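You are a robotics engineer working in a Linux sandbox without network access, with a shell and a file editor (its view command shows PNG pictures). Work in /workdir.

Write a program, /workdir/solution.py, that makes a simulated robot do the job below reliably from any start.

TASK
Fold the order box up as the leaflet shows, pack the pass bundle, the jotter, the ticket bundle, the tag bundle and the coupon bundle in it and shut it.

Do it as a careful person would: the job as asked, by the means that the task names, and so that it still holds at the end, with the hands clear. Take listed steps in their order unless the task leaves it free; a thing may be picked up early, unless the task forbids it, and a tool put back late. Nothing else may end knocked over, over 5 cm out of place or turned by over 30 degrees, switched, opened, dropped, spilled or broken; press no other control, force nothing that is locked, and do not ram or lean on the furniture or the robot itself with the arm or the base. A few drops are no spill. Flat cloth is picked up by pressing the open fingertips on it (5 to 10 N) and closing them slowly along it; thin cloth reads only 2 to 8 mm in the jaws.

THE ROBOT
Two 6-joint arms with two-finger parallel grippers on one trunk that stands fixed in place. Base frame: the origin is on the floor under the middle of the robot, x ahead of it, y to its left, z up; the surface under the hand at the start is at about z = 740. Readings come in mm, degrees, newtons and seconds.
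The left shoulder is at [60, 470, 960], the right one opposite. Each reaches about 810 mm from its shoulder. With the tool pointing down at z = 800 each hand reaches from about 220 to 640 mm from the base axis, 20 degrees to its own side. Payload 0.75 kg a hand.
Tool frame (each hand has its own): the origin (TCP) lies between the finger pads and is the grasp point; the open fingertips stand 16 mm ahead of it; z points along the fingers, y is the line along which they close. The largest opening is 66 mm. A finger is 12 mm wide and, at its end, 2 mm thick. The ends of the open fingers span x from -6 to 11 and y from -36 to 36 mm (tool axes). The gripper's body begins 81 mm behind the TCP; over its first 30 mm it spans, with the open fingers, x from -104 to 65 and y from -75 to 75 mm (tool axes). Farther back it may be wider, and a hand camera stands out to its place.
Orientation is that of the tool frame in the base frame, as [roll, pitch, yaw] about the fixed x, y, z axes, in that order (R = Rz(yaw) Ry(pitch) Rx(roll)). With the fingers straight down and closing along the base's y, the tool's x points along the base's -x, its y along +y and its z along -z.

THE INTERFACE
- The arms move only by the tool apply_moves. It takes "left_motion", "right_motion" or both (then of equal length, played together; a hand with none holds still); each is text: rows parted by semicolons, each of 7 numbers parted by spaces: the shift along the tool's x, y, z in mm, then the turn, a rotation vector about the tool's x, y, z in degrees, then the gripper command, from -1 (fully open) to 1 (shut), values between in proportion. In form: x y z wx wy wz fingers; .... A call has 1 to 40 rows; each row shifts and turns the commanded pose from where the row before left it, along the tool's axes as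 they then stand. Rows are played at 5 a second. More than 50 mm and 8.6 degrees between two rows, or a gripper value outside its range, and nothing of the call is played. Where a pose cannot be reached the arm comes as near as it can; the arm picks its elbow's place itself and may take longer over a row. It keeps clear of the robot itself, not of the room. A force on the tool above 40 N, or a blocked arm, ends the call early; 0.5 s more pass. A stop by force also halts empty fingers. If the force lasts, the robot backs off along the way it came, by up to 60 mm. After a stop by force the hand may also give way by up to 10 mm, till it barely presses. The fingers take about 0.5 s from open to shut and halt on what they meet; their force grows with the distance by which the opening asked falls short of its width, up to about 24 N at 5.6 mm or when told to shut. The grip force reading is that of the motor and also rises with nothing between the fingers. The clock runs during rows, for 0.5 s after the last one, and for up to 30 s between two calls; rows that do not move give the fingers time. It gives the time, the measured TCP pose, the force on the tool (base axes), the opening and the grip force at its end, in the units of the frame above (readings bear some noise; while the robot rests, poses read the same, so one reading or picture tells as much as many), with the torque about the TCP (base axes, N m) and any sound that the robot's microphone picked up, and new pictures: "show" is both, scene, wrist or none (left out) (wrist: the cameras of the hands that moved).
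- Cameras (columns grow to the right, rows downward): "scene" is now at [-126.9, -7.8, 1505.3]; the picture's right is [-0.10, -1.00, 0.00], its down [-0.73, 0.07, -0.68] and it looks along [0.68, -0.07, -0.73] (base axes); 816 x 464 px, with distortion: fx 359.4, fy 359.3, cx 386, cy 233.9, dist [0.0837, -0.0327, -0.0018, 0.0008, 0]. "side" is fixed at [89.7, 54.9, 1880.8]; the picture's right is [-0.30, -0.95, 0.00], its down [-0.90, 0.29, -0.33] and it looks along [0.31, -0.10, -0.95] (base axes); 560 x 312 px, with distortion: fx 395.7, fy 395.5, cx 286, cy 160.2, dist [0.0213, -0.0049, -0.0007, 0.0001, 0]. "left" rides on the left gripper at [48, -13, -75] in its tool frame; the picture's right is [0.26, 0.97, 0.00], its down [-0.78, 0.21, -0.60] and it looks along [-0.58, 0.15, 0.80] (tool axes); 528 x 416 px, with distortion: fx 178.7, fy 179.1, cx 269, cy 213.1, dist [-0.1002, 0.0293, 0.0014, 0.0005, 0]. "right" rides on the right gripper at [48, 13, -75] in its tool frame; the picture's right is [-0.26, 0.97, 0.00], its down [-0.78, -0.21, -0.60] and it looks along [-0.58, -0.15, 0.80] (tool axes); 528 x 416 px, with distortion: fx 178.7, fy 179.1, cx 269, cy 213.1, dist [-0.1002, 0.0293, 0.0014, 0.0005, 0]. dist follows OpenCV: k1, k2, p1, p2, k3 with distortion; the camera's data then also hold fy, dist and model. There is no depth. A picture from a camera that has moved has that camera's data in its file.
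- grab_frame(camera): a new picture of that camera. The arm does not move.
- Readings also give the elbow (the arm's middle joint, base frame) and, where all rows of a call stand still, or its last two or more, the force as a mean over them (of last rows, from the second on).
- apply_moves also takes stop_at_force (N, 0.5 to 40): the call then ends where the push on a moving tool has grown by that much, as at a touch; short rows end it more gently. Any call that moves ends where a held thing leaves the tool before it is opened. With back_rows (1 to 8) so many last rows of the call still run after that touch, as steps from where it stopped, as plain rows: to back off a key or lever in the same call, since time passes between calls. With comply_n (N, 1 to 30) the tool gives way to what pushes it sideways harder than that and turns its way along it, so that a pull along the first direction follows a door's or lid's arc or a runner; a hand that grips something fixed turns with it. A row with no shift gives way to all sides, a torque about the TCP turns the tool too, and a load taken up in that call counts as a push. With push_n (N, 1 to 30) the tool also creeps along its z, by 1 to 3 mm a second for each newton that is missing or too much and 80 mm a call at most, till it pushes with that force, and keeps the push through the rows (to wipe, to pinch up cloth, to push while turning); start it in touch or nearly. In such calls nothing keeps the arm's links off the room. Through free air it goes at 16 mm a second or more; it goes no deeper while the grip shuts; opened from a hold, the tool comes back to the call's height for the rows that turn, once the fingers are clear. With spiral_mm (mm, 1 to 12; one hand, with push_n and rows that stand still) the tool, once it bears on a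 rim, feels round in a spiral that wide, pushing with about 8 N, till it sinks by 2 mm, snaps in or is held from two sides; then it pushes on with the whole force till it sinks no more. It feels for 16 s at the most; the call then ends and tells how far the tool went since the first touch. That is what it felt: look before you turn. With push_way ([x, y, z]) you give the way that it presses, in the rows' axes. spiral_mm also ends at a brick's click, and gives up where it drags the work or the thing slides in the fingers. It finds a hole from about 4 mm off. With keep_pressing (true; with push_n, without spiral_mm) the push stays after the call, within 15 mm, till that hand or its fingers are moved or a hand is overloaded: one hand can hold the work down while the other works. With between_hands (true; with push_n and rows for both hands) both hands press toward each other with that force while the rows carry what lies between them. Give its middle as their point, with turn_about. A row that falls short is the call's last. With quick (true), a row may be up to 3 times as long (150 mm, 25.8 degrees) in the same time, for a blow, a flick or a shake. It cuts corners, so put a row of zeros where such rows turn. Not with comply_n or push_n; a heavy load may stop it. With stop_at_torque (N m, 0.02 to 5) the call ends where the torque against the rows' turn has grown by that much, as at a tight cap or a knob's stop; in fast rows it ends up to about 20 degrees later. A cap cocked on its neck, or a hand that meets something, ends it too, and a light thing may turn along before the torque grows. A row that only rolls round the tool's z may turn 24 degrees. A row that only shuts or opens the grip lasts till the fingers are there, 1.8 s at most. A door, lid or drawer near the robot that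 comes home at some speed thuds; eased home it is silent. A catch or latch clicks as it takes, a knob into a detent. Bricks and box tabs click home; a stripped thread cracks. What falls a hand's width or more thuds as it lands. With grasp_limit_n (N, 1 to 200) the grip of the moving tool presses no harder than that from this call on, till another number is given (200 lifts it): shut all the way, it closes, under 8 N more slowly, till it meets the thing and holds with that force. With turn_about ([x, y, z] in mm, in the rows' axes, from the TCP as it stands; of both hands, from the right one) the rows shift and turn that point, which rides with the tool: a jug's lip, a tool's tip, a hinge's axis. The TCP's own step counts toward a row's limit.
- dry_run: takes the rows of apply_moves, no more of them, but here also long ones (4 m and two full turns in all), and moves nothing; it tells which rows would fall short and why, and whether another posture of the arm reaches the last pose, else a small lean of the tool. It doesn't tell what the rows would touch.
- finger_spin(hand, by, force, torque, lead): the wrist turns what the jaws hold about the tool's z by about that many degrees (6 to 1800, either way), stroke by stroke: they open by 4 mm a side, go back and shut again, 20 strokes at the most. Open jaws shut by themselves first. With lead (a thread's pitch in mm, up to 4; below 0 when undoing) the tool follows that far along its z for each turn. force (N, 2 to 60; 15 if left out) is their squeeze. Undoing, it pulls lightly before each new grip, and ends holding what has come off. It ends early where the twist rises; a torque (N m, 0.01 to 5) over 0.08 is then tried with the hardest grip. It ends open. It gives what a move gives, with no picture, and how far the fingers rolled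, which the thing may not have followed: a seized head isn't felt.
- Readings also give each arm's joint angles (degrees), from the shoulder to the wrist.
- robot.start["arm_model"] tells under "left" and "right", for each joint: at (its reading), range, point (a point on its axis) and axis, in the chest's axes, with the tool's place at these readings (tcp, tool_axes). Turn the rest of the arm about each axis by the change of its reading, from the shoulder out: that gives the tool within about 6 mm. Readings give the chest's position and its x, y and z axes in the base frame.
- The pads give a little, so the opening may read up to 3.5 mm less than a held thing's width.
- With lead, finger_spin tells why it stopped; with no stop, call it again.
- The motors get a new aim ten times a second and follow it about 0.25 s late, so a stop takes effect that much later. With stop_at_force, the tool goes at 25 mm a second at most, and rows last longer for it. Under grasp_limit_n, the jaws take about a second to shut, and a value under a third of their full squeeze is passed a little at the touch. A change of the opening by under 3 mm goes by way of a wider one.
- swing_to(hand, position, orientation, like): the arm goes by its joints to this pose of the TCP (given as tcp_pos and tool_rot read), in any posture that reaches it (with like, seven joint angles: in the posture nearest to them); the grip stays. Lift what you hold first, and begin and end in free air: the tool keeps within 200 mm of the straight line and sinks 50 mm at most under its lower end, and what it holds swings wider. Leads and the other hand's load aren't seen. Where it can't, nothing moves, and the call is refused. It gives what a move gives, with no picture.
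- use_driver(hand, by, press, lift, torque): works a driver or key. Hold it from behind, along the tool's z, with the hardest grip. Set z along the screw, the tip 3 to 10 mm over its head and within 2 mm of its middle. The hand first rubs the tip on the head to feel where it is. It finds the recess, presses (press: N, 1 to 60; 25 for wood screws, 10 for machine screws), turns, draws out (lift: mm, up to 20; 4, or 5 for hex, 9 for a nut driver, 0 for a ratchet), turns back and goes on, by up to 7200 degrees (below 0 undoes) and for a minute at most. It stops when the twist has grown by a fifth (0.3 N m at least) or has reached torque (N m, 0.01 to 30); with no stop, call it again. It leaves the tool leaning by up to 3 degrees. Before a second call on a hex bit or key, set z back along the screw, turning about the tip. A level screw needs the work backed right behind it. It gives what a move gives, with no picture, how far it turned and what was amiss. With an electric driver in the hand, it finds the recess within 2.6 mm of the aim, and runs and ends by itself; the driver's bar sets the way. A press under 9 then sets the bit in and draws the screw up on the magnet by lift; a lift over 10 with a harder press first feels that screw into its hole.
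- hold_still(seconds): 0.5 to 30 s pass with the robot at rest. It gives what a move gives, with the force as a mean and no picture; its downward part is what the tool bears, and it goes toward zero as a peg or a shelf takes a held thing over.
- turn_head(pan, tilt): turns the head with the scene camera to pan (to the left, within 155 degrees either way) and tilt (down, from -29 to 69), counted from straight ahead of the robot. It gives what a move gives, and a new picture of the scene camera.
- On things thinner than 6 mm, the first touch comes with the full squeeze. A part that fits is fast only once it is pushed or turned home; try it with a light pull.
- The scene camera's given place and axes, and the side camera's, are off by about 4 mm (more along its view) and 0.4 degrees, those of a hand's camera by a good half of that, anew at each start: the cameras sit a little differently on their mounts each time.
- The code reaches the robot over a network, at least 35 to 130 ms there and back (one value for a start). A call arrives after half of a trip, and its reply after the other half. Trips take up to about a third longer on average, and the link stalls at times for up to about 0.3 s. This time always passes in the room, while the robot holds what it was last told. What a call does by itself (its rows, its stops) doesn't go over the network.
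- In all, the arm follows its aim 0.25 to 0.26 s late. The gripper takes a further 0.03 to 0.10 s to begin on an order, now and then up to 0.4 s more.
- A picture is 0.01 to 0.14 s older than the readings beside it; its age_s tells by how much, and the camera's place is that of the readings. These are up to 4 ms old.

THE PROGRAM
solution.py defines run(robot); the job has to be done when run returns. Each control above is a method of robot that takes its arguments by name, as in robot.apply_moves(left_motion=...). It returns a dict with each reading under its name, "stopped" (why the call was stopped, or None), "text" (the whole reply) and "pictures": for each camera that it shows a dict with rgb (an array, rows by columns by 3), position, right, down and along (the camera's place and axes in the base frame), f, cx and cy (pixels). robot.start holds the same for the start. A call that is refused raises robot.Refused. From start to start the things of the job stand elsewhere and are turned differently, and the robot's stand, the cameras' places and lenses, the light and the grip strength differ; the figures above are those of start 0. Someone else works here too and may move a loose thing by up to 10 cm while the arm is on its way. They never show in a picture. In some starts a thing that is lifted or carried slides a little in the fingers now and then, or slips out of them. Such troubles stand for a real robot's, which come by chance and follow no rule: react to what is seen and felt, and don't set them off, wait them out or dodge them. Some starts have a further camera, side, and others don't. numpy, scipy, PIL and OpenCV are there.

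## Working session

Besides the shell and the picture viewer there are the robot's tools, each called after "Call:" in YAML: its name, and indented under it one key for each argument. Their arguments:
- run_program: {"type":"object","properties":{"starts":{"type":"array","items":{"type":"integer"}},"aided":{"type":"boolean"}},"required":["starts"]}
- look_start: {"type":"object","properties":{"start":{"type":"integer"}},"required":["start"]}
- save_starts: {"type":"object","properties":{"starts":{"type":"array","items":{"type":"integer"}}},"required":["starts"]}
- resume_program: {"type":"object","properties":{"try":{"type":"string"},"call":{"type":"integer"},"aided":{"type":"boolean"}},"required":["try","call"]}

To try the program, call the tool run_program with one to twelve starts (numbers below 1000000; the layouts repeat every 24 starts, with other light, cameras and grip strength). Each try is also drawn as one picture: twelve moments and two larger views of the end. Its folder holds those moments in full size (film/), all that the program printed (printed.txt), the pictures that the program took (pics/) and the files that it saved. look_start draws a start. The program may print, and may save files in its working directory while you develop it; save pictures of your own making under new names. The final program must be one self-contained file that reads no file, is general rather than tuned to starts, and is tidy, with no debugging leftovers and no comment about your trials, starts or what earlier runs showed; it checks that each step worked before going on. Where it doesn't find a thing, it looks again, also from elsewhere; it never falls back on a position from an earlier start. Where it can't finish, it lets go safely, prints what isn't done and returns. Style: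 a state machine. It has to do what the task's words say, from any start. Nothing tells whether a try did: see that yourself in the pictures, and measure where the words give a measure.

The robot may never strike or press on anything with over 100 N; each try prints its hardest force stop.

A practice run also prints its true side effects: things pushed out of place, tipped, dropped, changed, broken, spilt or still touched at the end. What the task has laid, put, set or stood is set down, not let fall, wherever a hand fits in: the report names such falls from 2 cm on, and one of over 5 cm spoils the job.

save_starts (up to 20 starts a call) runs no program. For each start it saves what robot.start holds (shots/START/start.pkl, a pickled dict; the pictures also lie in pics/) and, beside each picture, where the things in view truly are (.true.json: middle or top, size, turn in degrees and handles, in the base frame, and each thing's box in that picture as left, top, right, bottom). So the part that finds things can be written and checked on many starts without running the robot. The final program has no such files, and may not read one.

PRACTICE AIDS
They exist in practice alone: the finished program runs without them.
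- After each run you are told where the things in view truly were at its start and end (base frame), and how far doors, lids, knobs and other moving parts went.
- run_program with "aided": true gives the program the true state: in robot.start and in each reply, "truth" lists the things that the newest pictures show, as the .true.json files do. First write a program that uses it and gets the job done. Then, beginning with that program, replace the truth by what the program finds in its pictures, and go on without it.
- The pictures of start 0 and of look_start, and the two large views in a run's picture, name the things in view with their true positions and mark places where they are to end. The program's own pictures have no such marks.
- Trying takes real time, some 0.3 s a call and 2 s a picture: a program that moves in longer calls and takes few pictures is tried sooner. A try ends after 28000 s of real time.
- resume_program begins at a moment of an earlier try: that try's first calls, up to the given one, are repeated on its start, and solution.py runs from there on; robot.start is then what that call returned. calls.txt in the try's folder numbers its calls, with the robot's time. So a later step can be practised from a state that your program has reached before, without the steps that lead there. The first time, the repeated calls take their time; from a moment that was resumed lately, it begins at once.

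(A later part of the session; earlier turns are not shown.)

View /workdir/pics/m.png

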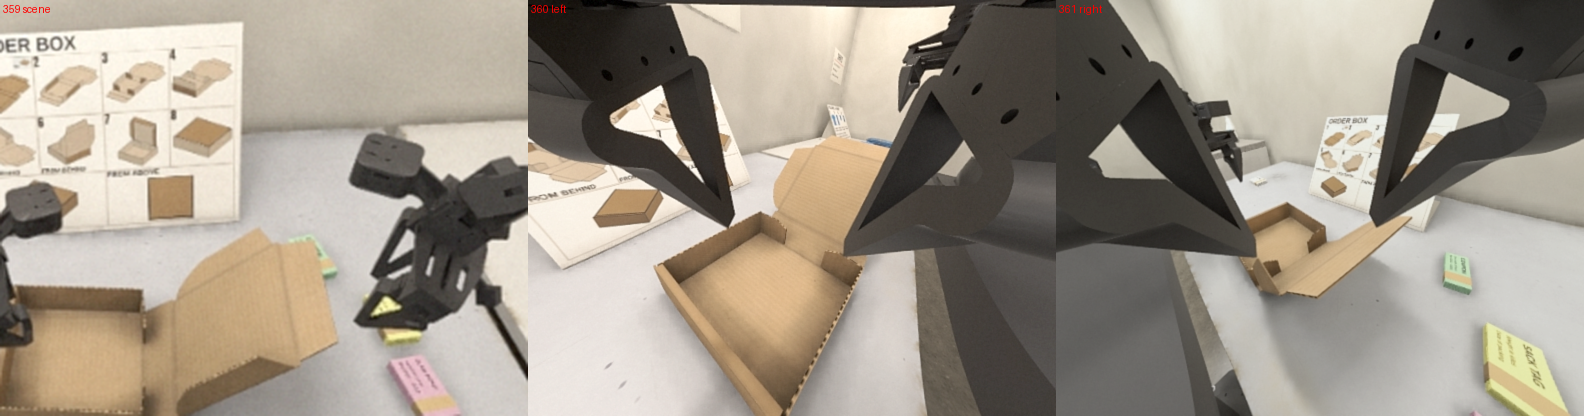

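```bash
cd /workdir && cat src/h_lid.py
```

```text
# ------------------------------------------------------------------- the lid
# A step of the fingertips behind the lid: the back wall's angle, the lid's angle, the distance
# from the lid's hinge, and the forces into the lid and along it.

RAISING = [(45, 0, 160, 0, 0), (70, 0, 140, 1, 0), (88, 0, 90, 1, 0), (90, 18, 85, 3, 1)]
SHUTTING = [(75, 0, 125, 1, 0), (90, 0, 85, 3, 0), (90, 15, 85, 3, 1), (90, 30, 80, 2, 1.5), (90, 45, 80, 2, 1.5),
            (90, 58, 80, 2, 1.5)]
SHUT = {"back": 88, "lid": 92, "flap": 88}

# A rim of the lid: where the fingertips take it, how they may be pitched, and how far the lid may be tipped meanwhile.
Rim = namedtuple("Rim", "spot pitches rises")
RIMS = {("wing", NEAR): Rim((-WING_X - 29, LID_Y - 136), (27, 22, 32), (0, 12, 24)),
        ("wing", FAR): Rim((WING_X + 29, LID_Y - 136), (-27, -22, -32), (0, 12, 24)),
        "flap": Rim((0, FLAP_Y - 12), (0, 15, -15), (0, -6, -12))}


def lid_point(rig, back, lid, x, along, depth):
    """A point of the lid at these crease angles: so far from its hinge and so far off its inner face."""
    hinge = vec(x, -WALL_Y, CARD / 2) + rx(-back) @ vec(0, LID_Y + WALL_Y, 0)
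    return box_point(rig, *(hinge + rx(-back - lid) @ vec(0, -along, depth)))


def tray_holds(rig):
    """Ways for the left hand to hold the empty tray down, clear of the lid that comes up."""
    lid = lid_spheres(rig.estimate.supposing({"back": 80, "lid": 42}))
    ways = [(cost, [at_tip(pose.tip(), pose.axes @ rz(roll), 30, 0, pose.force)])
            for cost, (pose, _) in holds(rig, "left", [(0, 0, 25), (2, 0, 35)]) for roll in (0, 180, 45, -45)]
    return [(cost + max(30 - gap_between(spheres_of(poses), lid), 0), poses) for cost, poses in ways]


def astride(rig, name, creases, spot, direction, flip, gap):
    """The fingers astride a panel at these crease angles; their spot and direction are those in its flat drawing."""
    axes, origin = rig.estimate.supposing(creases).frames()[name]
    y, z = flip * UP, unit(vec(*direction, 0))
    return at_tip(origin + axes @ vec(*spot, 0), axes @ np.array([np.cross(y, z), y, z]).T, gap)


def lid_lifts(rig):
    """Ways to get a finger under the flap's edge, take the flap and swing lid and back wall up by it."""
    box = box_axes(rig)

    def way(flip, x):
        def scoop(y, z, lean):
            axes = box @ rx(lean) @ pointing((0, flip, 0))
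            return at_tip(box_point(rig, x, FLAP_END + y, z), axes, 56, -flip)

        def grip(back, lid, flap, gap=0, pull=0):
            pose = astride(rig, "flap", dict(zip(SHUT, (back, lid, flap))), (x, FLAP_END + 24), (0, 1), flip, gap)
            return pose.but(force=-pull * pose.axes[:, 2])
        return [scoop(-7, 2, 33), scoop(7, 2, 33), scoop(15, 14, 40), scoop(26, 40, 48), grip(12, 10, 18, 12), grip(12, 10, 18),
                *[grip(back, 14, 10, pull=2) for back in np.linspace(20, 58, 6)],
                grip(40, 10, 10), grip(22, 8, 10), grip(22, 8, 10, 36)]

    return [(abs(x) / 10, way(flip, x)) for flip in (1, -1) for x in (0, 30, -30)]


def lift_lid(rig):
    """Bend the back wall up far enough to get the fingertips under the lid."""
    ways = choose(rig, {"right": lid_lifts(rig), "left": tray_holds(rig)})
    poses = ways["right"]
    take_places(rig, ways, {"right": 25, "left": 25})
    rig.outcomes = [dict(zip(SHUT, angles)) for angles in ((20, 8, 10), (5, 15, 15), (0, 0, 20), (0, 0, 5))]
    rig.pinches = 0
    rig.move({"right": poses[1:4]}, speed=5)
    probe(rig, ("scene",), "scooped")
    rig.move({"right": poses[4:6]}, speed=8, wait=2)
    probe(rig, ("scene",), "gripped")
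    check_card(rig, "right", "the flap")
    rig.move({"right": poses[6:-3]}, speed=10, wait=20)
    probe(rig, ("scene",), "lid lifted")
    rig.move({"right": poses[-3:-1]}, speed=10)
    release(rig, "right", poses[-1], withdrawn(poses[-1], 60))
    let_go(rig, "left")


def rim_turns(rig, name, peak):
    """Ways to take a wing or the flap of the raised lid between the fingers and turn it about its crease."""
    rim, aim = RIMS[name], FOLDS[name].aim
    back, lid, start = (rig.estimate.angle(crease) for crease in ("back", "lid", name))

    def way(flip, pitch, rise):
        def pose(angle, rise=0, gap=0):
            creases = {"back": back + rise * 0.6, "lid": lid + rise * 0.4, name: angle}
            return astride(rig, name, creases, rim.spot, (np.sin(pitch * RAD), np.cos(pitch * RAD)), flip, gap)
        first = pose(start, 0, 52)
        return [withdrawn(first, 45), first, pose(start), *[pose(angle, rise) for angle in np.linspace(start, peak, 20)],
                pose((peak + aim) / 2, rise), pose(aim), pose(aim, 0, 26)]

    return [(abs(pitch - rim.pitches[0]) / 2 + abs(rise) / 5, way(flip, pitch, rise))
            for flip in (1, -1) for pitch in rim.pitches for rise in rim.rises]


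def turn_rim(rig, name):
    """Turn a wing or the flap in beyond its angle and hold it there till the crease has set."""
    aim, peak = FOLDS[name].aim, overbend(rig, name)
    ways = choose(rig, {"right": rim_turns(rig, name, peak), "left": tray_holds(rig)})
    _, first, grip, *turning, halfway, home, opened = ways["right"]
    take_places(rig, ways, {"right": 10, "left": 25})
    rig.trim("right", UP)
    others = {"back": rig.estimate.angle("back"), "lid": rig.estimate.angle("lid"), "flap": 0}
    rig.outcomes = [{**others, name: angle} for angle in (aim, aim * 0.65, aim * 0.3, 0, -30)]
    rig.move({"right": [first, grip]}, speed=6, wait=2)
    check_card(rig, "right", "the lid's rim")
    probe(rig, ("scene", "left"), "rim gripped")
    rig.move({"right": turning}, spin=7, wait=30)
    probe(rig, ("scene", "left"), "rim turned to %d" % peak)
    check_card(rig, "right", "the lid's rim")
    rig.peaks[name] = peak
    rig.move({"right": [halfway, home]}, spin=7)
    release(rig, "right", opened, withdrawn(opened, 55))
    let_go(rig, "left")


def lid_pushes(rig, steps):
    """Ways to come in behind the lid and follow its outer face with the fingertips through the steps still to go."""
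    box, back, lid = box_axes(rig), rig.estimate.angle("back"), rig.estimate.angle("lid")
    steps = [step for step in steps[:-1] if step[0] + step[1] > back + lid] + steps[-1:]

    def way(swivel, last):
        def pose(back, lid, along, push=0, drag=0):
            axes = box @ leaning(90 - swivel * max(lid, 0) / 90, np.interp(back + lid, (105, 165), (55, last)))
            force = box @ rx(-back - lid) @ vec(0, -drag, push)
            return at_tip(lid_point(rig, back, lid, 0, along, -CARD / 2 - 4), axes, 50, 0, force)
        behind = pose(back, lid - 14, steps[0][2] + 5)
        return [withdrawn(behind, 70), behind] + [pose(*step) for step in steps]

    return [(abs(last - 30) / 10 + swivel / 20, way(swivel, last)) for swivel in (0, 15, 30) for last in (20, 30, 40)]


def push_back_up(rig):
    """Push the back wall upright against the ears and hold it there till its crease has set."""
    ways = choose(rig, {"right": lid_pushes(rig, RAISING), "left": tray_holds(rig)}, {"back": 80, "lid": 42})
    poses = ways["right"]
    take_places(rig, ways, {"right": 0, "left": 25})
    rig.outcomes = [{"back": back, "lid": lid} for back, lid in ((46, 18), (46, 0), (20, 20))]
    rig.move({"right": poses[1:]}, speed=9)
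    probe(rig, ("scene",), "lid pushed")
    upright = at_tip(lid_point(rig, 90, 0, 0, 12, -CARD / 2 - 3), poses[-1].axes, 50, 0, box_axes(rig) @ vec(0, 5, 0))
    rig.move({"right": [upright]}, speed=7, wait=10)
    probe(rig, ("scene",), "back upright")
    rig.move({"right": [upright.but(box_axes(rig) @ vec(0, -190, 40), force=(0, 0, 0))]}, speed=10)
    let_go(rig, "left")


def shut_lid(rig, tuck_at=70):
    """Push the lid over while the left hand braces the tray, tuck the flap in behind the front wall and push on."""
    box, flap = box_axes(rig), rig.estimate.angle("flap")
    steps = SHUTTING + [(90, tuck_at, 80, 2, 1.5), (90, 81, 80, 3, 1.5), (90, 91, 85, 6, 2)]
    *over, entered, home = choose(rig, {"right": lid_pushes(rig, steps)}, SHUT)["right"]

    def before(y, z):
        return at_tip(box_point(rig, 0, y, z), box @ leaning(-90, 50), 56)

    def on_flap(lid, angle, along, push):
        axes = box @ rx(-90 - lid - angle)
        point = lid_point(rig, 90, lid, 0, LID_Y - FLAP_Y, 0) + axes @ vec(0, -along, -4)
        return at_tip(point, before(0, 0).axes, 56, 0, axes @ vec(0, 0, push))

    take_places(rig, {"right": over, "left": [before(WALL_Y + 20, 40)]}, {"right": 0})
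    rig.outcomes = [SHUT, *[dict(zip(SHUT, angles)) for angles in ((88, 80, 92), (83, 60, flap), (83, 60, 0), (50, 50, flap))]]
    rig.move({"left": [before(WALL_Y + 6, 40)]}, speed=5)
    rig.move({"right": over[1:]}, speed=6)
    probe(rig, ("scene",), "lid over")
    start = min(flap - 20, 45)
    rig.move({"left": [before(125, 45), before(135, 110), on_flap(tuck_at, start, 33, 0)]}, speed=10)
    rig.move({"left": [on_flap(tuck_at, angle, 33, max(angle - flap, 0) / 10) for angle in np.linspace(start, 104, 6)]}, speed=4)
    probe(rig, ("scene",), "tucked")
    rig.move({"left": [on_flap(81, 98, 17, 5)], "right": [entered]}, speed=3)
    probe(rig, ("scene",), "entered")
    rig.move({"left": [before(115, 75)]}, speed=8)
    rig.move({"right": [home]}, speed=3, wait=2)
    say("  home", rig.shortfall("right") @ box, rig.reply["right_wrist_force"])
    probe(rig, ("scene",), "home")
    rig.move({"right": [hover(home, 0), hover(home, 90)]}, speed=8)


def press_lid(rig):
    """Push a lid home whose flap is already in behind the front wall."""
    poses = choose(rig, {"right": lid_pushes(rig, [(90, 91, 110, 8, 2)])}, SHUT)["right"]
    take_places(rig, {"right": poses}, {"right": 0})
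    rig.outcomes = [SHUT, {name: rig.estimate.angle(name) for name in SHUT}]
    rig.move({"right": poses[1:]}, speed=4, wait=2)
    rig.move({"right": [hover(poses[-1], 0), hover(poses[-1], 90)]}, speed=8)
```

```bash
cd /workdir && cat src/i_job.py
```

```text
# -------------------------------------------------------- the state machine

SIDES_PLACE, EARS_PLACE, LID_PLACE = vec(412, 35, 0), vec(395, 5, 0), vec(385, 12, -8)
PACKING_PLACE, SHUTTING_PLACE = vec(355, 0, 85), vec(410, 10, 5)

# A stage has a place for the box, a test of what has been seen, and a step that is repeated till the test holds.
Stage = namedtuple("Stage", "title place focus done step tries")


def fold_stage(title, name, place):
    def step(rig):
        (fold_over if edge_is_up(rig, name) else pinch_up)(rig, name)
    return Stage(title, place, 0, lambda rig: raised(rig, name) > FOLDS[name].least, step, 10)


def ear_stage(title, name):
    return Stage(title, EARS_PLACE, 0, lambda rig: name in rig.peaks, lambda rig: turn_ear(rig, name), 6)


def front_stage():
    def step(rig):
        (lock_front if rig.estimate.angle("front") > 17 else lift_front)(rig)

    def done(rig):
        locked = rig.estimate.angle("front") > UPRIGHT and rig.clicks >= 2
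        if locked:
            rig.estimate.take(rig.estimate.supposing(FRONT_SHUT)).settle()
        return locked
    return Stage("lock the front wall", EARS_PLACE, 0, done, step, 8)


def back_stage():
    def step(rig):
        if lid_slope(rig) > 18:
            push_back_up(rig)
        elif edge_is_up(rig, "flap"):
            lift_lid(rig)
        else:
            pinch_up(rig, "flap")
    return Stage("raise the back wall", LID_PLACE, -100, lambda rig: rig.estimate.angle("back") > 34, step, 14)


def rim_stage(title, name):
    return Stage(title, LID_PLACE, -100, lambda rig: rig.estimate.angle(name) > FOLDS[name].least,
                 lambda rig: turn_rim(rig, name), 6)


def pack_stage(name):
    def done(rig):
        bundle, target = rig.bundles.get(name), berth(rig, name)
        x, y, yaw = (bundle.place - target.place) @ box_axes(rig) if bundle else (99, 99, 0)
        if abs(x) < BERTHS[name][4] and abs(y) < 10 and abs(wrap(yaw, 180)) < 9:
            rig.packed.append(name)
        return name in rig.packed

    def step(rig):
        rig.bundles.update({packed: berth(rig, packed) for packed in rig.packed})
        find_bundles(rig, [name])
        move_bundle(rig, name, berth(rig, name))
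        return "decide"
    return Stage("pack the " + name, PACKING_PLACE, 0, done, step, 12)


STAGES = [
    fold_stage("raise the near side wall", ("side", NEAR), SIDES_PLACE),
    fold_stage("raise the far side wall", ("side", FAR), SIDES_PLACE),
    *[ear_stage("turn in ear %d" % number, name) for number, name in enumerate(EARS, 1)],
    fold_stage("crease the front wall's top", "top", EARS_PLACE),
    front_stage(),
    back_stage(),
    rim_stage("turn in the near wing", ("wing", NEAR)),
    rim_stage("turn in the far wing", ("wing", FAR)),
    rim_stage("turn in the lid's flap", "flap"),
    *[pack_stage(name) for name in BUNDLES],
    Stage("shut the lid", SHUTTING_PLACE, 0, lambda rig: lid_slope(rig) > 177,
          lambda rig: (press_lid if lid_slope(rig) > 168 else shut_lid)(rig), 5),
]


class Job:
    """Each state is a method that gives the name of the next state; trouble leads to "recover"."""

    def __init__(self, rig):
        self.rig = rig
        self.stages = list(STAGES)
        self.calibrated = False
        self.tries = Counter()
        self.trouble = None

    def run(self, state="survey"):
        while state != "end":
            try:
                state = getattr(self, state)()
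            except Exception as trouble:
                say("  TROUBLE", self.rig.robot.n, state, trouble if isinstance(trouble, Trouble) else traceback.format_exc()[-700:])
                self.trouble = trouble
                state = "recover" if self.may_try("recover", 8) else "give_up"

    def may_try(self, what, limit):
        self.tries[what] += 1
        return self.tries[what] <= limit

    def survey(self):
        for hand in HANDS:
            self.rig.swing(hand, rest_pose(hand))
        search_box(self.rig)
        calibrate(self.rig)
        self.calibrated = True
        mark(self.rig, "cal", len(self.stages))
        return "decide"

    def decide(self):
        while self.stages and self.stages[0].done(self.rig):
            mark(self.rig, self.stages[0].title, len(self.stages) - 1)
            del self.stages[0]
            self.tries.clear()
            self.trouble = None
        if not self.stages:
            return "finish"
        self.rig.focus = self.stages[0].focus
        off = abs(self.stages[0].place - self.rig.estimate.x[PLACE])
        allowed = (5, 5, 2) if isinstance(self.trouble, Cramped) else (14, 16, 5)
        return "clear" if (off > allowed).any() else "work"

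    def clear(self):
        """Put a bundle that lies in the box's way aside."""
        rig = self.rig
        loose = [name for name in BUNDLES if name not in rig.packed]
        find_bundles(rig, loose)
        swept = swept_by(rig, [stage.place for stage in self.stages[:-len(BUNDLES) - 1] or self.stages[:1]])
        in_way = [name for name in loose if rig.bundles[name].distance(swept) < CLEARANCE]
        if not in_way:
            return "slide"
        if not self.may_try("clear", 20):
            return "give_up"
        move_bundle(rig, in_way[0], parking_place(rig, in_way[0], swept))
        return "clear"

    def slide(self):
        if not self.may_try("slide", 6):
            return "give_up"
        self.trouble = None
        (drag_box if lid_slope(self.rig) > 15 else slide_box)(self.rig, self.stages[0].place)
        return "inspect"

    def work(self):
        stage = self.stages[0]
        if not self.may_try("work", stage.tries):
            return "give_up"
        return stage.step(self.rig) or "inspect"

    def inspect(self):
        inspect(self.rig)
        return "decide"

    def recover(self):
        back_off(self.rig)
        return "inspect" if self.calibrated else "survey"

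    def finish(self):
        rest(self.rig)
        return "end"

    def give_up(self):
        print("Not done:", "; ".join(stage.title for stage in self.stages), "| last trouble:", self.trouble)
        say("GIVE UP")
        for way_out in (back_off, rest):
            try:
                way_out(self.rig)
            except Exception as trouble:
                print("The hands could not be taken clear:", trouble)
        return "end"


def run(robot):
    Job(Rig(robot)).run()
```

```bash
cd /workdir && cat src/f_steps.py src/g_fold.py
```

```text
# ------------------------------------------------- watching and placing the box

CAMERAS = ("scene", *HANDS)
FITTING = 0.7               # the least share of the outline that matches where the estimate is right


class Moved(Trouble):
    """The box is not where it was."""


def rest_pose(hand):
    return Pose((330, SIDE_OF[hand] * 430, 1020), DOWN, WIDEST)


def rest(rig):
    travel(rig, {hand: rest_pose(hand) for hand in HANDS})


def best_fit(rig, views, guesses=({},), reaches=(12, 8, 5, 3, 3)):
    """Of the guesses (crease angles by name, the likeliest first) the one that fits the views best, with its match."""
    trials = [rig.estimate.supposing(guess) for guess in guesses]
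    matches = [trial.fit(views, reaches) for trial in trials]
    best = np.argmax([trial.hits - 2 * trial.misses - 6 * rank for rank, trial in enumerate(trials)])
    say("  fit", vec(*matches) * 100, [int(t.hits - 2 * t.misses) for t in trials], describe(trials[best]), true_state(rig))
    return matches[best], trials[best]


def search_box(rig, guesses=({},)):
    """Find the box anew from the head, with the hands out of the way."""
    rest(rig)
    view = rig.view("scene")
    rig.estimate.x[PLACE] = find_box(rig.estimate, view, rig.estimate.x[2] + np.arange(-180, 180, 4))
    rig.estimate.loosen(10, 3)
    match, trial = best_fit(rig, [view], guesses, (8, 5, 3, 3))
    if match < FITTING:
        raise Moved("the box is not to be seen as it should be")
    rig.estimate.take(trial)


def calibrate(rig):
    """Learn the errors of each arm from how the flat blank looks to its camera in several postures."""
    for hand in HANDS:
        fitted = 0
        for x, y, distance, tilt, swivel, roll in (
                (0, 90, 330, 10, 0, 0), (-40, 120, 230, 5, 0, 70), (40, 120, 230, 5, 0, -70),
                (0, 110, 230, 35, 30, 0), (-60, 60, 230, 30, -35, 0)):
            target = box_point(rig, x, y if hand == "left" else -y - 60, 0)
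            pose = looking(hand, target, distance, tilt, heading(hand, target) + swivel, roll)
            if reach_margin(hand, pose.position, pose.axes) < 4:
                continue
            travel(rig, {hand: pose})
            rig.move({hand: [pose]})
            match, trial = best_fit(rig, [rig.view(hand)], reaches=(24, 16, 10, 5, 3, 3)[fitted > 1:])
            if match > FITTING:
                rig.estimate.take(trial)
                fitted += 1
        travel(rig, {hand: rest_pose(hand)})
        confirm_box(rig)
        if fitted < 3:
            raise Moved("the %s hand does not see the blank where it should be" % hand)


def stand_back(rig):
    """Take both hands out of the way, to where their cameras see the part of the box that is being worked on."""
    lids = np.vstack([lid_spheres(rig.estimate.supposing(outcome)) for outcome in [{}, *rig.outcomes]])
    poses = {}
    for hand in HANDS:
        target = box_point(rig, 0, rig.focus, 0) + vec(0, 70 * SIDE_OF[hand], 0)
        options = []
        for distance, tilt, swivel in product((290, 340, 390), (25, 40), (15, -10, -35)):
            pose = looking(hand, target, distance, tilt, heading(hand, target) - swivel * SIDE_OF[hand])
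            cost = distance / 25 + tilt / 5 - swivel / 15
            options.append((min(freedom(hand, [pose]) + 25, card_room(hand, [pose], lids), 35) - cost, pose))
        poses[hand] = max(options, key=lambda pair: pair[0])[1]
    travel(rig, poses)


def inspect(rig):
    """See where the box is now, and which of the outcomes of the last step has come about."""
    rig.estimate.loosen(5, 2)
    for attempt in range(2):
        stand_back(rig)
        match, trial = best_fit(rig, [rig.view(camera) for camera in CAMERAS], rig.outcomes, (16, 10, 5, 3, 3))
        if match > FITTING:
            rig.estimate.take(trial).settle()
            rig.outcomes = [{}]
            return
        if attempt == 0:
            search_box(rig, rig.outcomes)
    raise Moved("the box is not to be seen as it should be")


def confirm_box(rig):
    """Make sure that the box has stayed where it was while the hands were on their way."""
    trial = Estimate().take(rig.estimate)
    trial.loosen(5, 2)
    match = trial.fit([rig.view("scene")], (6, 3, 3))
    shift = abs(trial.x - rig.estimate.x)[PLACE]
    say("  confirm %.2f" % match, shift)
    if match < 0.55 or (shift > (5, 5, 2.5)).any():
        raise Moved("the box has been moved")


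def hover(pose, height=15):
    return pose.but(UP * height, force=(0, 0, 0))


def withdrawn(pose, distance):
    return pose.but(-pose.axes[:, 2] * distance, force=(0, 0, 0))


def take_places(rig, ways, heights={}):
    """Bring each hand down from above to the first pose of its way."""
    travel(rig, {hand: hover(poses[0], heights.get(hand, 15)) for hand, poses in ways.items()})
    confirm_box(rig)
    for hand in ways:
        rig.trim(hand)
    rig.move({hand: [hover(poses[0], 0), poses[0]] for hand, poses in ways.items()}, speed=5)


def let_go(rig, hand):
    rig.move({hand: [hover(rig.goal(hand), 0), hover(rig.goal(hand))]})


def release(rig, hand, opened, away):
    """Open the fingers, give them time to come free, and only then take the hand away."""
    rig.move({hand: [opened]}, wait=2)
    rig.move({hand: [away]}, speed=15)


def slide_places(start, end):
    count = 2 + int(max(np.linalg.norm((end - start)[:2]) / 10, abs(end - start)[2] / 2.5))
    return [start + (end - start) * t for t in np.linspace(0, 1, count)]


def slide_spots(rig):
    """For each hand the spots (cost, x, y) where the card is flat and free."""
    front = [(0, 0, 120), (2, -50, 120), (2, 50, 120)] if rig.estimate.angle("front") < 5 else []
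    return {"left": front + [(3, 0, 50), (4, -40, 40), (4, 40, 40)],
            "right": [(0, 0, -200), (2, -40, -200), (2, 40, -200), (4, 0, -130), (4, 0, -270)]}


def slide_box(rig, place, press=9):
    """Press a fingertip of each hand on the flat card and slide the box over the table to the place."""
    places = slide_places(rig.estimate.x[PLACE], place)
    options = {hand: [] for hand in HANDS}
    for hand, spots in slide_spots(rig).items():
        for (cost, *spot), lean in product(spots, (0, 10, 20, 30, 38)):
            points = [vec(*p[:2], TABLE) + rz(p[2]) @ (*spot, CARD) for p in places]
            drag = unit(points[-1] - points[0]) * press * 0.6
            poses = [resting_on(point, leaning(heading(hand, np.mean(points, 0)), lean), 0, press) for point in points]
            options[hand].append((cost + abs(lean - 10) / 5, poses[:1] + [pose.but(force=pose.force + drag) for pose in poses]))
    ways = choose(rig, options)
    take_places(rig, ways)
    rig.move({hand: poses[1:] for hand, poses in ways.items()})
    for hand in HANDS:
        rig.trim(hand)
    rig.move({hand: poses[-1:] for hand, poses in ways.items()}, wait=1)
    rig.estimate.x[PLACE] = place
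    rig.estimate.loosen(6, 2)
    for arm in rig.arms.values():
        arm.trim[:] = 0
    rig.move({hand: [poses[-1].but(force=(0, 0, -press)), hover(poses[-1], 0), hover(poses[-1])]
              for hand, poses in ways.items()})


def drag_box(rig, place):
    """Take the front wall between the left hand's fingers and draw and turn the tray over the table to the place.

    The grip can work the wall's tabs loose, so they are pressed home again afterwards.
    """
    def way(flip, pitch, x=-3):
        def pose(place, gap):
            point = vec(*place[:2], TABLE) + rz(place[2]) @ (x, WALL_Y - 3.3, WALL_HEIGHT - 13)
            return at_tip(point, rz(place[2]) @ pointing((0, flip, 0), (0, pitch, 0)), gap)
        start = rig.estimate.x[PLACE]
        return [pose(start, 30), *[pose(p, 0) for p in slide_places(start, place)], pose(place, 30)]

    poses = choose(rig, {"left": [(abs(pitch) / 3, way(flip, pitch)) for flip in (1, -1) for pitch in (0, 10, -10)]})["left"]
    travel(rig, {"right": rest_pose("right")})
    take_places(rig, {"left": poses}, {"left": 30})
    rig.move({"left": poses[1:2]}, wait=2)
    say("  drag grip", rig.reply["left_finger_gap"], rig.reply["left_grip_force"])
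    probe(rig, ("scene",), "gripped")
    rig.move({"left": poses[2:-1]}, spin=3, wait=2)
    probe(rig, ("scene",), "dragged")
    rig.estimate.x[PLACE] = place
    rig.estimate.loosen(8, 5)
    top = hover(poses[-2], 17).but(rz(place[2]) @ vec(0, -2.5, 0) - rig.shortfall("left") * (1, 1, 0))
    release(rig, "left", poses[-1], hover(poses[-1], 35))
    probe(rig, ("scene",), "released")
    rig.move({"left": [hover(top, 18)]}, wait=2)
    rig.trim("left")
    rig.move({"left": [top, top.but(force=(0, 0, -22))]}, speed=5, wait=10)
    say("  reseat", rig.shortfall("left") @ box_axes(rig), rig.reply["left_wrist_force"])
    rig.move({"left": [top, hover(top, 25)]})
    probe(rig, ("scene",), "left")
# ------------------------------------------------------------------ folding

FULL_GRIP = 200
CREASE = 0.004                      # N m per degree
SET_FROM, SET_SHARE = 12, 0.55      # a crease keeps this share of what it is bent beyond that angle
HELD_SHARE = 0.64                   # and this share where it is held for a while
BASE_SPOTS = {hand: [(0, 0, 55 * s), (1, -20, 70 * s), (2, 0, 110 * s)] for hand, s in SIDE_OF.items()}

# The free edge of a flat panel: the hand that pinches it, where along it, how far from the crease, and how hard.
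Edge = namedtuple("Edge", "hand along width squeeze")
EDGES = {("side", NEAR): Edge("right", -55, 51.1, 12), ("side", FAR): Edge("left", 60, 51.1, 12),
         "top": Edge("left", 0, 55.9, 7.5), "flap": Edge("right", 0, 43.3, 12)}

# The angle at which a folded panel is to come to rest, and the least that will do.
Fold = namedtuple("Fold", "aim least")
FOLDS = {("side", NEAR): Fold(90, 86), ("side", FAR): Fold(90, 86), "top": Fold(76, 55),
         ("wing", NEAR): Fold(92, 82), ("wing", FAR): Fold(92, 82), "flap": Fold(55, 42)}
EARS = [("ear", side, end) for end in (FRONT, BACK) for side in (NEAR, FAR)]
UPRIGHT = 82
FRONT_SHUT = {"front": 90, "top": 90, "inner": 90}
FRONT_SPRUNG = [dict(zip(FRONT_SHUT, angles)) for angles in ((50, 66, 48), (50, 33, 72), (45, 70, 5), (25, 60, 5))]


def hinge_frame(rig, name, along):
    """A point on the crease, and the directions outward, along the crease and up off the parent."""
    panel = PANELS[name]
    axes, origin = rig.estimate.frames()[panel.parent]
    axis = axes @ panel.axis
    return origin + axes @ (panel.hinge + abs(panel.axis) * along), np.cross(axes[:, 2], axis), axis, axes[:, 2]


def raised(rig, name):
    """How far the panel's free end stands up from its parent."""
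    return rig.estimate.angle(name) + (rig.estimate.angle("inner") if name == "top" else 0)


def edge_is_up(rig, name):
    """Whether to try a fingertip under the panel's edge; the more often it has been pinched, the less will do."""
    return raised(rig, name) > max(12 - 3 * rig.pinches, 3)


def overbend(rig, name):
    """How far to bend a crease for it to spring back to its aim; further than last time if that fell a little short."""
    aim, start = FOLDS[name].aim, raised(rig, name)
    peak = SET_FROM + aim / HELD_SHARE
    return min(rig.peaks.get(name, peak) + (aim - start) / HELD_SHARE, 170) if start > 0.8 * aim else peak


def check_card(rig, hand, what):
    say("  card", what, rig.reply[hand + "_finger_gap"], rig.reply[hand + "_grip_force"], rig.shortfall(hand) @ box_axes(rig))
    if rig.reply[hand + "_finger_gap"] < 0.8:
        raise Trouble("the fingers do not hold " + what)


def holds(rig, hand, spots, drag=(0, 0, 0), force=23):
    """Ways to press the open fingertips on the flat card at one of the spots (cost, x, y)."""
    ways = []
    for (cost, x, y), lean, swivel in product(spots, (10, 20, 30, 38), (0, -20, 20, -40, 40)):
        point = box_point(rig, x, y, CARD)
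        pose = resting_on(point, leaning(heading(hand, point) + swivel, lean), 56, force)
        ways.append((cost + abs(lean - 20) / 5 + abs(swivel) / 15, [pose, pose.but(force=pose.force + drag)]))
    return ways


def pinches(rig, name):
    """Ways to stand one fingertip behind the crease, pinch the flat panel's edge with the other and tip it up."""
    edge = EDGES[name]
    inset = 6.0 if edge.width > 50 else 8.0
    span = edge.width + inset
    hinge, out, axis, _ = hinge_frame(rig, name, edge.along)

    def way(flip, pitch):
        foot = hinge - out * inset + UP * (CARD / 2 + 5 * abs(np.sin(pitch * RAD)))

        def pose(tilt, gap, force=0, height=0):
            axes = turn(axis * tilt) @ pointing(out * flip, out * pitch)
            return at_tip(foot + UP * height, axes, min(gap, WIDEST), -flip, (0, 0, -force))
        level = -2.6 / span / RAD + (rig.heel if name == "top" else 0)
        return [pose(level, span + 5, 19), pose(level, span - 7, 19).but(out * 3),
                pose(level - 1, span + 5, 19), pose(level - 1, span - 7, 19).but(out * 3),
                pose(36, span - 7, 19).but(out * 1.5), pose(36, span + 7, 5), pose(36, span + 7, 0, 20)]

    return [(abs(pitch) / 3, way(flip, pitch)) for flip in (1, -1) for pitch in (0, 8, -8, 16, -16)]


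def pinch_up(rig, name):
    """Bend a flat panel up far enough to get a fingertip under its edge."""
    hand = EDGES[name].hand
    _, out, axis, _ = hinge_frame(rig, name, 0)
    ways = choose(rig, {hand: pinches(rig, name)})
    take_places(rig, ways)
    say("  pinch", name, rig.shortfall(hand) @ box_axes(rig), "tq %.2f" % (rig.reply[hand + "_torque"] @ axis))
    _, pinch, lower, lower_pinch, tip, *leaving = ways[hand]
    outer_tip_floats = rig.reply[hand + "_torque"] @ axis < -0.2
    if outer_tip_floats and name != "top":
        rig.move({hand: [lower]})
        pinch = lower_pinch
    rig.move({hand: [pinch.but(gap=pinch.gap - 8)]}, wait=2, grasp_limit_n=EDGES[name].squeeze)
    say("  pinched", rig.shortfall(hand) @ box_axes(rig), rig.reply[hand + "_finger_gap"], rig.reply[hand + "_grip_force"])
    if name == "top" and rig.shortfall(hand) @ out < -4.5:
        rig.heel += 1
        raise Trouble("the inner fingertip slid onto the inner wall")
    rig.outcomes = [{name: 10}]
    rig.pinches += 1
    rig.move({hand: [tip.but(gap=tip.gap - 8)]})
    say("  tipped", rig.reply[hand + "_finger_gap"], rig.reply[hand + "_grip_force"])
    probe(rig, (hand,), "tipped")
    rig.move({hand: leaving}, grasp_limit_n=FULL_GRIP)


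def sweeps(rig, name, peak, overlap=11):
    """Ways to carry a raised panel over with the pad of the outer finger."""
    edge = EDGES[name]
    hinge, out, axis, up = hinge_frame(rig, name, edge.along)
    start = raised(rig, name)

    def way(flip, pitch):
        axes = pointing(out * flip, out * pitch)
        poses = []
        for angle in np.linspace(start, peak, 2 + int((peak - start) / 9)):
            radial, inward = (turn(axis * angle) @ v for v in (out, up))
            strain = angle - max(start, SET_SHARE * (angle - SET_FROM))
            force = inward * 1000 * CREASE * strain / (edge.width - overlap / 2)
            force -= radial * np.interp(angle, (50, 90), (4, 0))
            point = hinge - inward * CARD / 2
            point += radial * edge.width - up * overlap if angle < 90 else radial * (edge.width - overlap)
            point[2] = max(point[2], TABLE + 1.5 + 5 * abs(axes[2, 0]))
            poses.append(at_tip(point, axes, WIDEST, flip, force))
        return [poses[0].but(out * 6, force=(0, 0, 0))] + poses

    return [(abs(pitch) / 4, way(flip, pitch)) for flip in (1, -1) for pitch in (0, 10, -10, 20, -20, 30, -30)]


def fold_over(rig, name):
    """Fold a raised panel over beyond its angle and hold it there till the crease has set."""
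    hand, holder = EDGES[name].hand, OTHER[EDGES[name].hand]
    start, aim, peak = raised(rig, name), FOLDS[name].aim, overbend(rig, name)
    outward = hinge_frame(rig, name, 0)[1]
    ways = choose(rig, {hand: sweeps(rig, name, peak), holder: holds(rig, holder, BASE_SPOTS[holder], 3 * outward)})
    poses = ways[hand]
    take_places(rig, ways)
    ears = {ear: -14 for ear in EARS if PANELS[ear].parent == name}
    rig.outcomes = [{name: angle, **ears} for angle in (aim, aim / 2, 5)]
    if name == "top":
        rig.outcomes.append({"top": 4, "inner": aim})
    rig.peaks[name], rig.pinches = peak, 0
    rig.move({hand: poses[1:], holder: ways[holder][1:]}, speed=8)
    for wait in (3, 3, 25):
        say("  fold", name, round(peak), "short", rig.shortfall(hand) @ box_axes(rig))
        rig.trim(hand, 1)
        rig.move({hand: poses[-1:]}, wait=wait)
    say("  at peak", rig.shortfall(hand) @ box_axes(rig), rig.reply[hand + "_wrist_force"])
    probe(rig, (hand,), "peak")
    rig.arms[hand].trim[:] = 0
    back = int(len(poses) * max(aim - 25 - start, 0) / (peak - start))
    rig.move({hand: [pose.but(force=(0, 0, 0)) for pose in poses[back:][::-1]], holder: ways[holder][:1]}, speed=10)
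    let_go(rig, holder)


def ear_start(rig, name):
    """Where to grip an ear: folding the side wall leaves it splayed by up to 35 degrees."""
    return rig.estimate.angle(name) if rig.estimate.angle(name) > 10 else -17


def ear_turns(rig, name, radius=36):
    """Ways to take an ear between the fingers from above and turn it about its crease."""
    _, side, end = name
    box = box_axes(rig)
    start = ear_start(rig, name)
    hinge = box_point(rig, side * (SIDE_X + 1), end * EAR_Y, 22)

    def way(flip, pitch, lean, peak):
        def pose(angle, gap):
            turned = box @ rz(side * end * angle)
            axes = ry(-lean) @ turned @ pointing((flip, 0, 0), (pitch, 0, 0))
            return at_tip(hinge + turned @ vec(0, end * radius, 0), axes, gap)
        first = pose(start, 44)
        return [hover(first, 42), first, *[pose(angle, 0) for angle in np.linspace(start, peak, 20)],
                pose(110, 0), pose(84, 0), pose(84, 24)]

    return [(abs(pitch) / 3 + lean + (148 - peak), way(flip, pitch, lean, peak))
            for flip in (1, -1) for pitch in (0, 10, -10) for lean in (0, 3, 6) for peak in (148, 142)]


def turn_ear(rig, name):
    """Turn an ear in beyond its angle and hold it there till the crease has set.

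    An ear is hard to see against the card behind it, so the fingers' opening tells where it is.
    """
    def expect(angle):
        rig.outcomes = [{name: angle, side: rig.estimate.angle(side)}]

    hand, side = "left" if name[2] == FRONT else "right", PANELS[name].parent
    holder = OTHER[hand]
    ways = choose(rig, {hand: ear_turns(rig, name), holder: holds(rig, holder, BASE_SPOTS[holder])})
    _, first, grip, *turning, back, upright, opened = ways[hand]
    take_places(rig, ways, {hand: 3})
    expect((ear_start(rig, name) + 70) % 150 - 25)
    rig.move({hand: [first, grip]}, speed=5, wait=2)
    check_card(rig, hand, "the ear")
    expect(20)
    rig.move({hand: turning}, spin=7, wait=25)
    check_card(rig, hand, "the ear")
    expect(83)
    rig.peaks[name] = 145
    rig.move({hand: [back, upright]}, spin=7)
    release(rig, hand, opened, hover(opened, 45))
    let_go(rig, holder)


def front_lifts(rig, x=55, peak=58, depth=22):
    """Ways to take the upright inner wall between the fingers and lift the front wall by it."""
    box, (axes, origin) = box_axes(rig), rig.estimate.frames()["inner"]
    hinge = box_point(rig, x, WALL_Y, CARD / 2)
    foot = (origin + axes @ vec(x, INNER_Y - 4, 0) - hinge) @ box
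    front = rig.estimate.angle("front")
    bend = rig.estimate.angle("top") + rig.estimate.angle("inner")

    def way(flip, pitch, last):
        def pose(angle, gap):
            slope = np.interp(angle, (front, peak), (front + bend, last))
            point = rx(angle - front) @ foot + rx(slope) @ vec(0, INNER_END - INNER_Y + 4 - depth, 0)
            return at_tip(hinge + box @ point, box @ rx(slope - 90) @ pointing((0, flip, 0), (0, pitch, 0)), gap)
        return [pose(front, 40), *[pose(angle, 0) for angle in np.linspace(front, peak, 7)],
                pose(peak / 2, 0), pose(peak / 2, 36)]

    return [(abs(pitch) / 3 + (120 - last) / 3, way(flip, pitch, last))
            for flip in (1, -1) for pitch in (0, 10, 20) for last in (120, 110, 100)]


def lift_front(rig):
    """Bend the front wall up far enough to get a fingertip under it."""
    ways = choose(rig, {"left": front_lifts(rig), "right": holds(rig, "right", [(0, -25, -10), (4, -25, -25)])})
    poses = ways["left"]
    take_places(rig, ways, {"left": 35})
    creases = {name: rig.estimate.angle(name) for name in ("top", "inner")}
    rig.outcomes = [{"front": angle, **creases} for angle in (27, 5)]
    rig.move({"left": poses[1:2]}, wait=2)
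    check_card(rig, "left", "the inner wall")
    rig.move({"left": poses[2:-2]}, speed=8, wait=15)
    probe(rig, ("right",), "lifted")
    rig.move({"left": poses[-2:-1]}, speed=8)
    release(rig, "left", poses[-1], hover(poses[-1], 40))
    let_go(rig, "right")


def front_rolls(rig, x=30):
    """Ways to push the front wall upright, turn the inner wall down, squeeze both together and let go.

    The places (y, z) are those of the inner fingertip.
    """
    box = box_axes(rig)

    def way(flip, pitch):
        def pose(y, z, tilt, gap, push=0, down=0):
            axes = box @ rx(-tilt) @ pointing((0, flip, 0), (0, pitch, 0))
            return at_tip(box_point(rig, x, y, z), axes, gap, -flip, box @ vec(0, -push, -down))
        return [pose(170, 48, 50, 44), pose(145, 50, 50, 44, 1), pose(125, 57, 50, 44, 2), pose(108, 63, 50, 44, 3),
                pose(87, 69, 50, 44, 4), pose(64, 72, 50, 44, 5), pose(55, 62, 37, 47, 4), pose(52, 51, 24, 45, 3, 3),
                pose(55, 39, 12, 39, 3, 4), pose(61, 29, 3, 32, 2, 4), pose(68, 23, 0, 25, 2, 3), pose(88, 21, 0, 0, 1, 1),
                pose(68, 11, 0, 25, 2, 2), pose(88, 10, 0, 0, 1, 1), pose(61, 14, 0, 56)]

    return [(abs(pitch - 10) / 3, way(flip, pitch)) for flip in (1, -1) for pitch in (0, 10, 20)]


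def press_top(rig, holding, x=-70):
    """While the left hand holds the doubled front wall lightly, go round it with the right and press the tabs home from above."""
    point = box_point(rig, x, WALL_Y - 5, WALL_HEIGHT + CARD + 1) - rig.shortfall("left") * (1, 1, 0)
    start, corner = hover(rig.goal("right"), 70), box_point(rig, x - 15, -45, 0)[:2]

    def way(lean, pitch, swivel):
        press = resting_on(point, box_axes(rig) @ ry(-pitch) @ leaning(90, lean) @ rz(swivel), 0, 8)
        return [start, *transit("right", start, hover(press), [corner]), press]

    presses = [(abs(lean - 20) / 4 + abs(swivel) / 10, way(lean, pitch, swivel))
               for lean, pitch, swivel in product((10, 20, 30), (0, 10, 20), (0, 20, -20))]
    *route, press = choose(rig, {"left": [(0, [holding])], "right": presses}, FRONT_SHUT)["right"]
    let_go(rig, "right")
    rig.move({"right": route}, speed=20)
    rig.trim("right")
    rig.move({"right": [hover(press, 0), press]}, speed=4)
    rig.move({"right": [press.but(force=(0, 0, -force)) for force in range(10, 27, 2)]})
    for force in (26, 28, 30, 30):
        if rig.clicks < 2:
            rig.move({"right": [press.but(force=(0, 0, -force))]}, wait=8)
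    probe(rig, ("right",), "seat")
    rig.move({"left": [holding.but(gap=24, force=(0, 0, 0))]}, wait=2, grasp_limit_n=FULL_GRIP)
    rig.move({"right": [press.but(force=(0, 0, -26))]}, wait=35)
    say("  pressed", rig.reply["right_wrist_force"], rig.shortfall("right"))
    probe(rig, ("right",), "held")
    rig.move({"right": [press, *route[::-1]]}, speed=20)


def lock_front(rig):
    """Raise the front wall over the ears, turn the inner wall down behind them and squeeze till its tabs click home."""
    ways = choose(rig, {"left": front_rolls(rig), "right": holds(rig, "right", [(0, 10, -45), (2, 0, -55)])}, FRONT_SHUT)
    _, *roll, high_open, high, low_open, low, free = ways["left"]
    take_places(rig, ways)
    if rig.estimate.angle("front") < UPRIGHT:
        rig.clicks = 0
    caught = {name: 90 for name in (("side", NEAR), ("side", FAR), *EARS[:2])}
    rig.outcomes = [{**FRONT_SHUT, **caught}, *FRONT_SPRUNG]
    rig.move({"left": roll[:5]}, speed=7)
    probe(rig, ("right",), "risen")
    rig.move({"left": roll[5:]}, speed=5)
    probe(rig, ("right",), "rolled")
    draws = 0
    for opened, squeeze in [(high_open, high)] + [(low_open, low)] * 9:
        rig.move({"left": [opened, squeeze]}, speed=3, wait=5, grasp_limit_n=FULL_GRIP)
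        gap = rig.reply["left_finger_gap"]
        say("  squeezed", gap, rig.reply["left_grip_force"], rig.shortfall("left") @ box_axes(rig), rig.clicks)
        if gap > 33:
            break
        if gap < 11:
            draws += 1
            draw = squeeze.but(-4 * UP, force=squeeze.force - 6 * UP)
            rig.move({"left": [draw]}, wait=2, grasp_limit_n=7)
            if rig.clicks >= 2 or draws == 2:
                press_top(rig, draw)
                break
            rig.move({"left": [draw.but(gap=13)]}, wait=2, grasp_limit_n=FULL_GRIP)
    say("  clicks", rig.clicks)
    let_go(rig, "right")
    release(rig, "left", free, hover(free, 60))
```

```bash
cd /workdir && ls runs | tail -5; for s in 82 83 84 85 86 87; do echo == $s; grep -nE "rim|wing|flap" runs/083_start$s/printed.txt | cut -c1-220 | head -40; done 2>/dev/null | head -150
```

```text
083_start83
083_start84
083_start85
083_start86
083_start87
== 82
== 83
== 84
== 85
== 86
== 87
```

```bash
cd /workdir && cat dev/r.sh dev/k.sh; ls runs/083_start82 | head -20; for s in 82 83 84 85 86 87; do echo == $s; bash dev/k.sh 083 $s 'rim|MARK|fit' 1 2>/dev/null | cut -c1-260 | tail -5; done
```

```text
#!/bin/bash
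# r.sh RUN START [regex] [from] [n]
grep -E "${3:-.}" /workdir/runs/$1_start$2/out.txt | sed -E 's/Enf([6-9][0-9]) Eff[6-9][0-9] Enb[6-9][0-9] Efb[6-9][0-9]/E/g; s/Sn(8[6-9]|9[01]) Sf(8[6-9]|9[01])/SS/g; s/ +/ /g; s/\[ /[/g; s/ \]/]/g; s/ gap [0-9.]+ [0-9.]+ *$//' | tail -n +${4:-1} | head -${5:-60} | cut -c1-190
#!/bin/bash
/workdir/dev/r.sh "$1" "$2" "${3:-.}" ${4:-1} ${5:-60} | grep -v "confirm\|choose" | sed -E 's/F(8[89]|9[01]) T[0-9]+ I[0-9]+//g; s/E(nf|ff|nb|fb)[0-9]+ ?//g; s/S[nf][0-9]+ ?//g; s/ SS//g; s/ E( |$)/ /g; s/ +/ /g'
c004_scene.png
c007_left.png
c010_left.png
c013_left.png
c016_left.png
c019_left.png
c021_scene.png
c024_right.png
c027_right.png
c030_right.png
c033_right.png
c036_right.png
c038_scene.png
c040_scene.png
c042_right.png
c047_right.png
c054_right.png
c056_right.png
c061_right.png
c068_right.png
== 82
== MARK turn in the near wing call 397 t 770.9 (391 11 -4.6) B35 L9 P-14 Wn92 || (396 12 -5) B54 L11 P-14 Wn92 
 card the lid's rim 1.9 32.5 [1.1 -1.5 0.5]
 PROBE rim gripped 403 || (396 12 -5) P-14 
 PROBE rim turned to 155 407 || (395 12 -5) B46 L6 P-36 Wf150 
 card the lid's rim 2.2 32.4 [-2.3 3. 2.9]
== 83
 card the lid's rim 1.7 32.7 [1. -1.3 0.6]
 fit [94.6 94.7 90.6 90.7 88.6] [712, 715, 610, 613, 564] (387 18 -4.0) B29 L13 P54 Wn91 Wf90 || (387 17 -5) B32 L10 P56 Wn88 
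== MARK turn in the lid's flap call 423 t 812.3 (387 18 -4.0) B29 L13 P54 Wn91 Wf90 || (387 17 -5) B32 L10 P56 Wn88 
 fit [92.7] [634] (357 3 84.7) B29 L13 P54 Wn91 Wf90 || (357 3 85) 
== MARK pack the pass bundle call 457 t 871.1 (357 3 84.7) B29 L13 P54 Wn91 Wf90 || (357 3 85) B33 Wf90 
== 84
 card the lid's rim 5.1 19.8 [2.6 3. -0.4]
 fit [96.3 96.2 96.4 87.8 87.7] [692, 697, 701, 467, 465] (384 21 -2.5) B32 L8 Wn90 || (385 20 -3) B56 L4 Wn91 
== MARK turn in the near wing call 410 t 808.3 (384 21 -2.5) B32 L8 Wn90 || (385 20 -3) B56 L4 Wn91 
 fit [91.5] [583] (387 12 -7.4) B32 L8 Wn90 || (388 11 -8) B34 L6 Wn91 
 card the lid's rim 2.1 20.6 [2. -1.6 0.5]
== 85
 PROBE rim turned to 155 380 || (385 16 -4) B46 L4 P-35 Wf151 
 card the lid's rim 2.1 27.8 [-1. 5.3 1.]
 fit [95.4 95.3 95.3 87.1 85.4] [643, 641, 641, 456, 428] (387 15 -4.3) B34 L8 P-16 Wn90 Wf89 || (386 16 -4) B36 L5 P-17 Wn91 Wf151 
== MARK turn in the far wing call 388 t 752.0 (387 15 -4.3) B34 L8 P-16 Wn90 Wf89 || (386 16 -4) B36 L5 P-17 Wn91 Wf151 
 card the lid's rim 1.9 27.7 [2.6 -2.2 1.4]
== 86
 card the lid's rim 1.6 32.9 [0.3 -1. 0.5]
 fit [97.4 97.4 97.2 91.7 91.3] [737, 737, 735, 604, 595] (387 15 -4.1) B32 L11 P53 Wn93 Wf89 || (381 11 -5) B34 L9 P55 Wn88 
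== MARK turn in the lid's flap call 383 t 736.7 (387 15 -4.1) B32 L11 P53 Wn93 Wf89 || (381 11 -5) B34 L9 P55 Wn88 
 fit [93.3] [642] (356 -2 84.4) B32 L11 P53 Wn93 Wf89 || (350 -5 84) 
== MARK pack the pass bundle call 417 t 797.1 (356 -2 84.4) B32 L11 P53 Wn93 Wf89 || (350 -5 84) B36 Wn88 Wf88 
== 87
 fit [94.5 94.5 94.6 87.1 86.5] [664, 666, 672, 461, 446] (388 14 -2.6) B33 L12 P3 Wn86 || (393 14 -3) B56 L6 Wn91 
== MARK turn in the near wing call 417 t 754.4 (388 14 -2.6) B33 L12 P3 Wn86 || (393 14 -3) B56 L6 Wn91 
 fit [91.9] [639] (387 11 -7.4) B33 L12 P3 Wn86 || (391 12 -7) Wn91 
 card the lid's rim 1.9 33.0 [0.4 -1.6 0.7]
 PROBE rim gripped 442 || (391 12 -7) 
```

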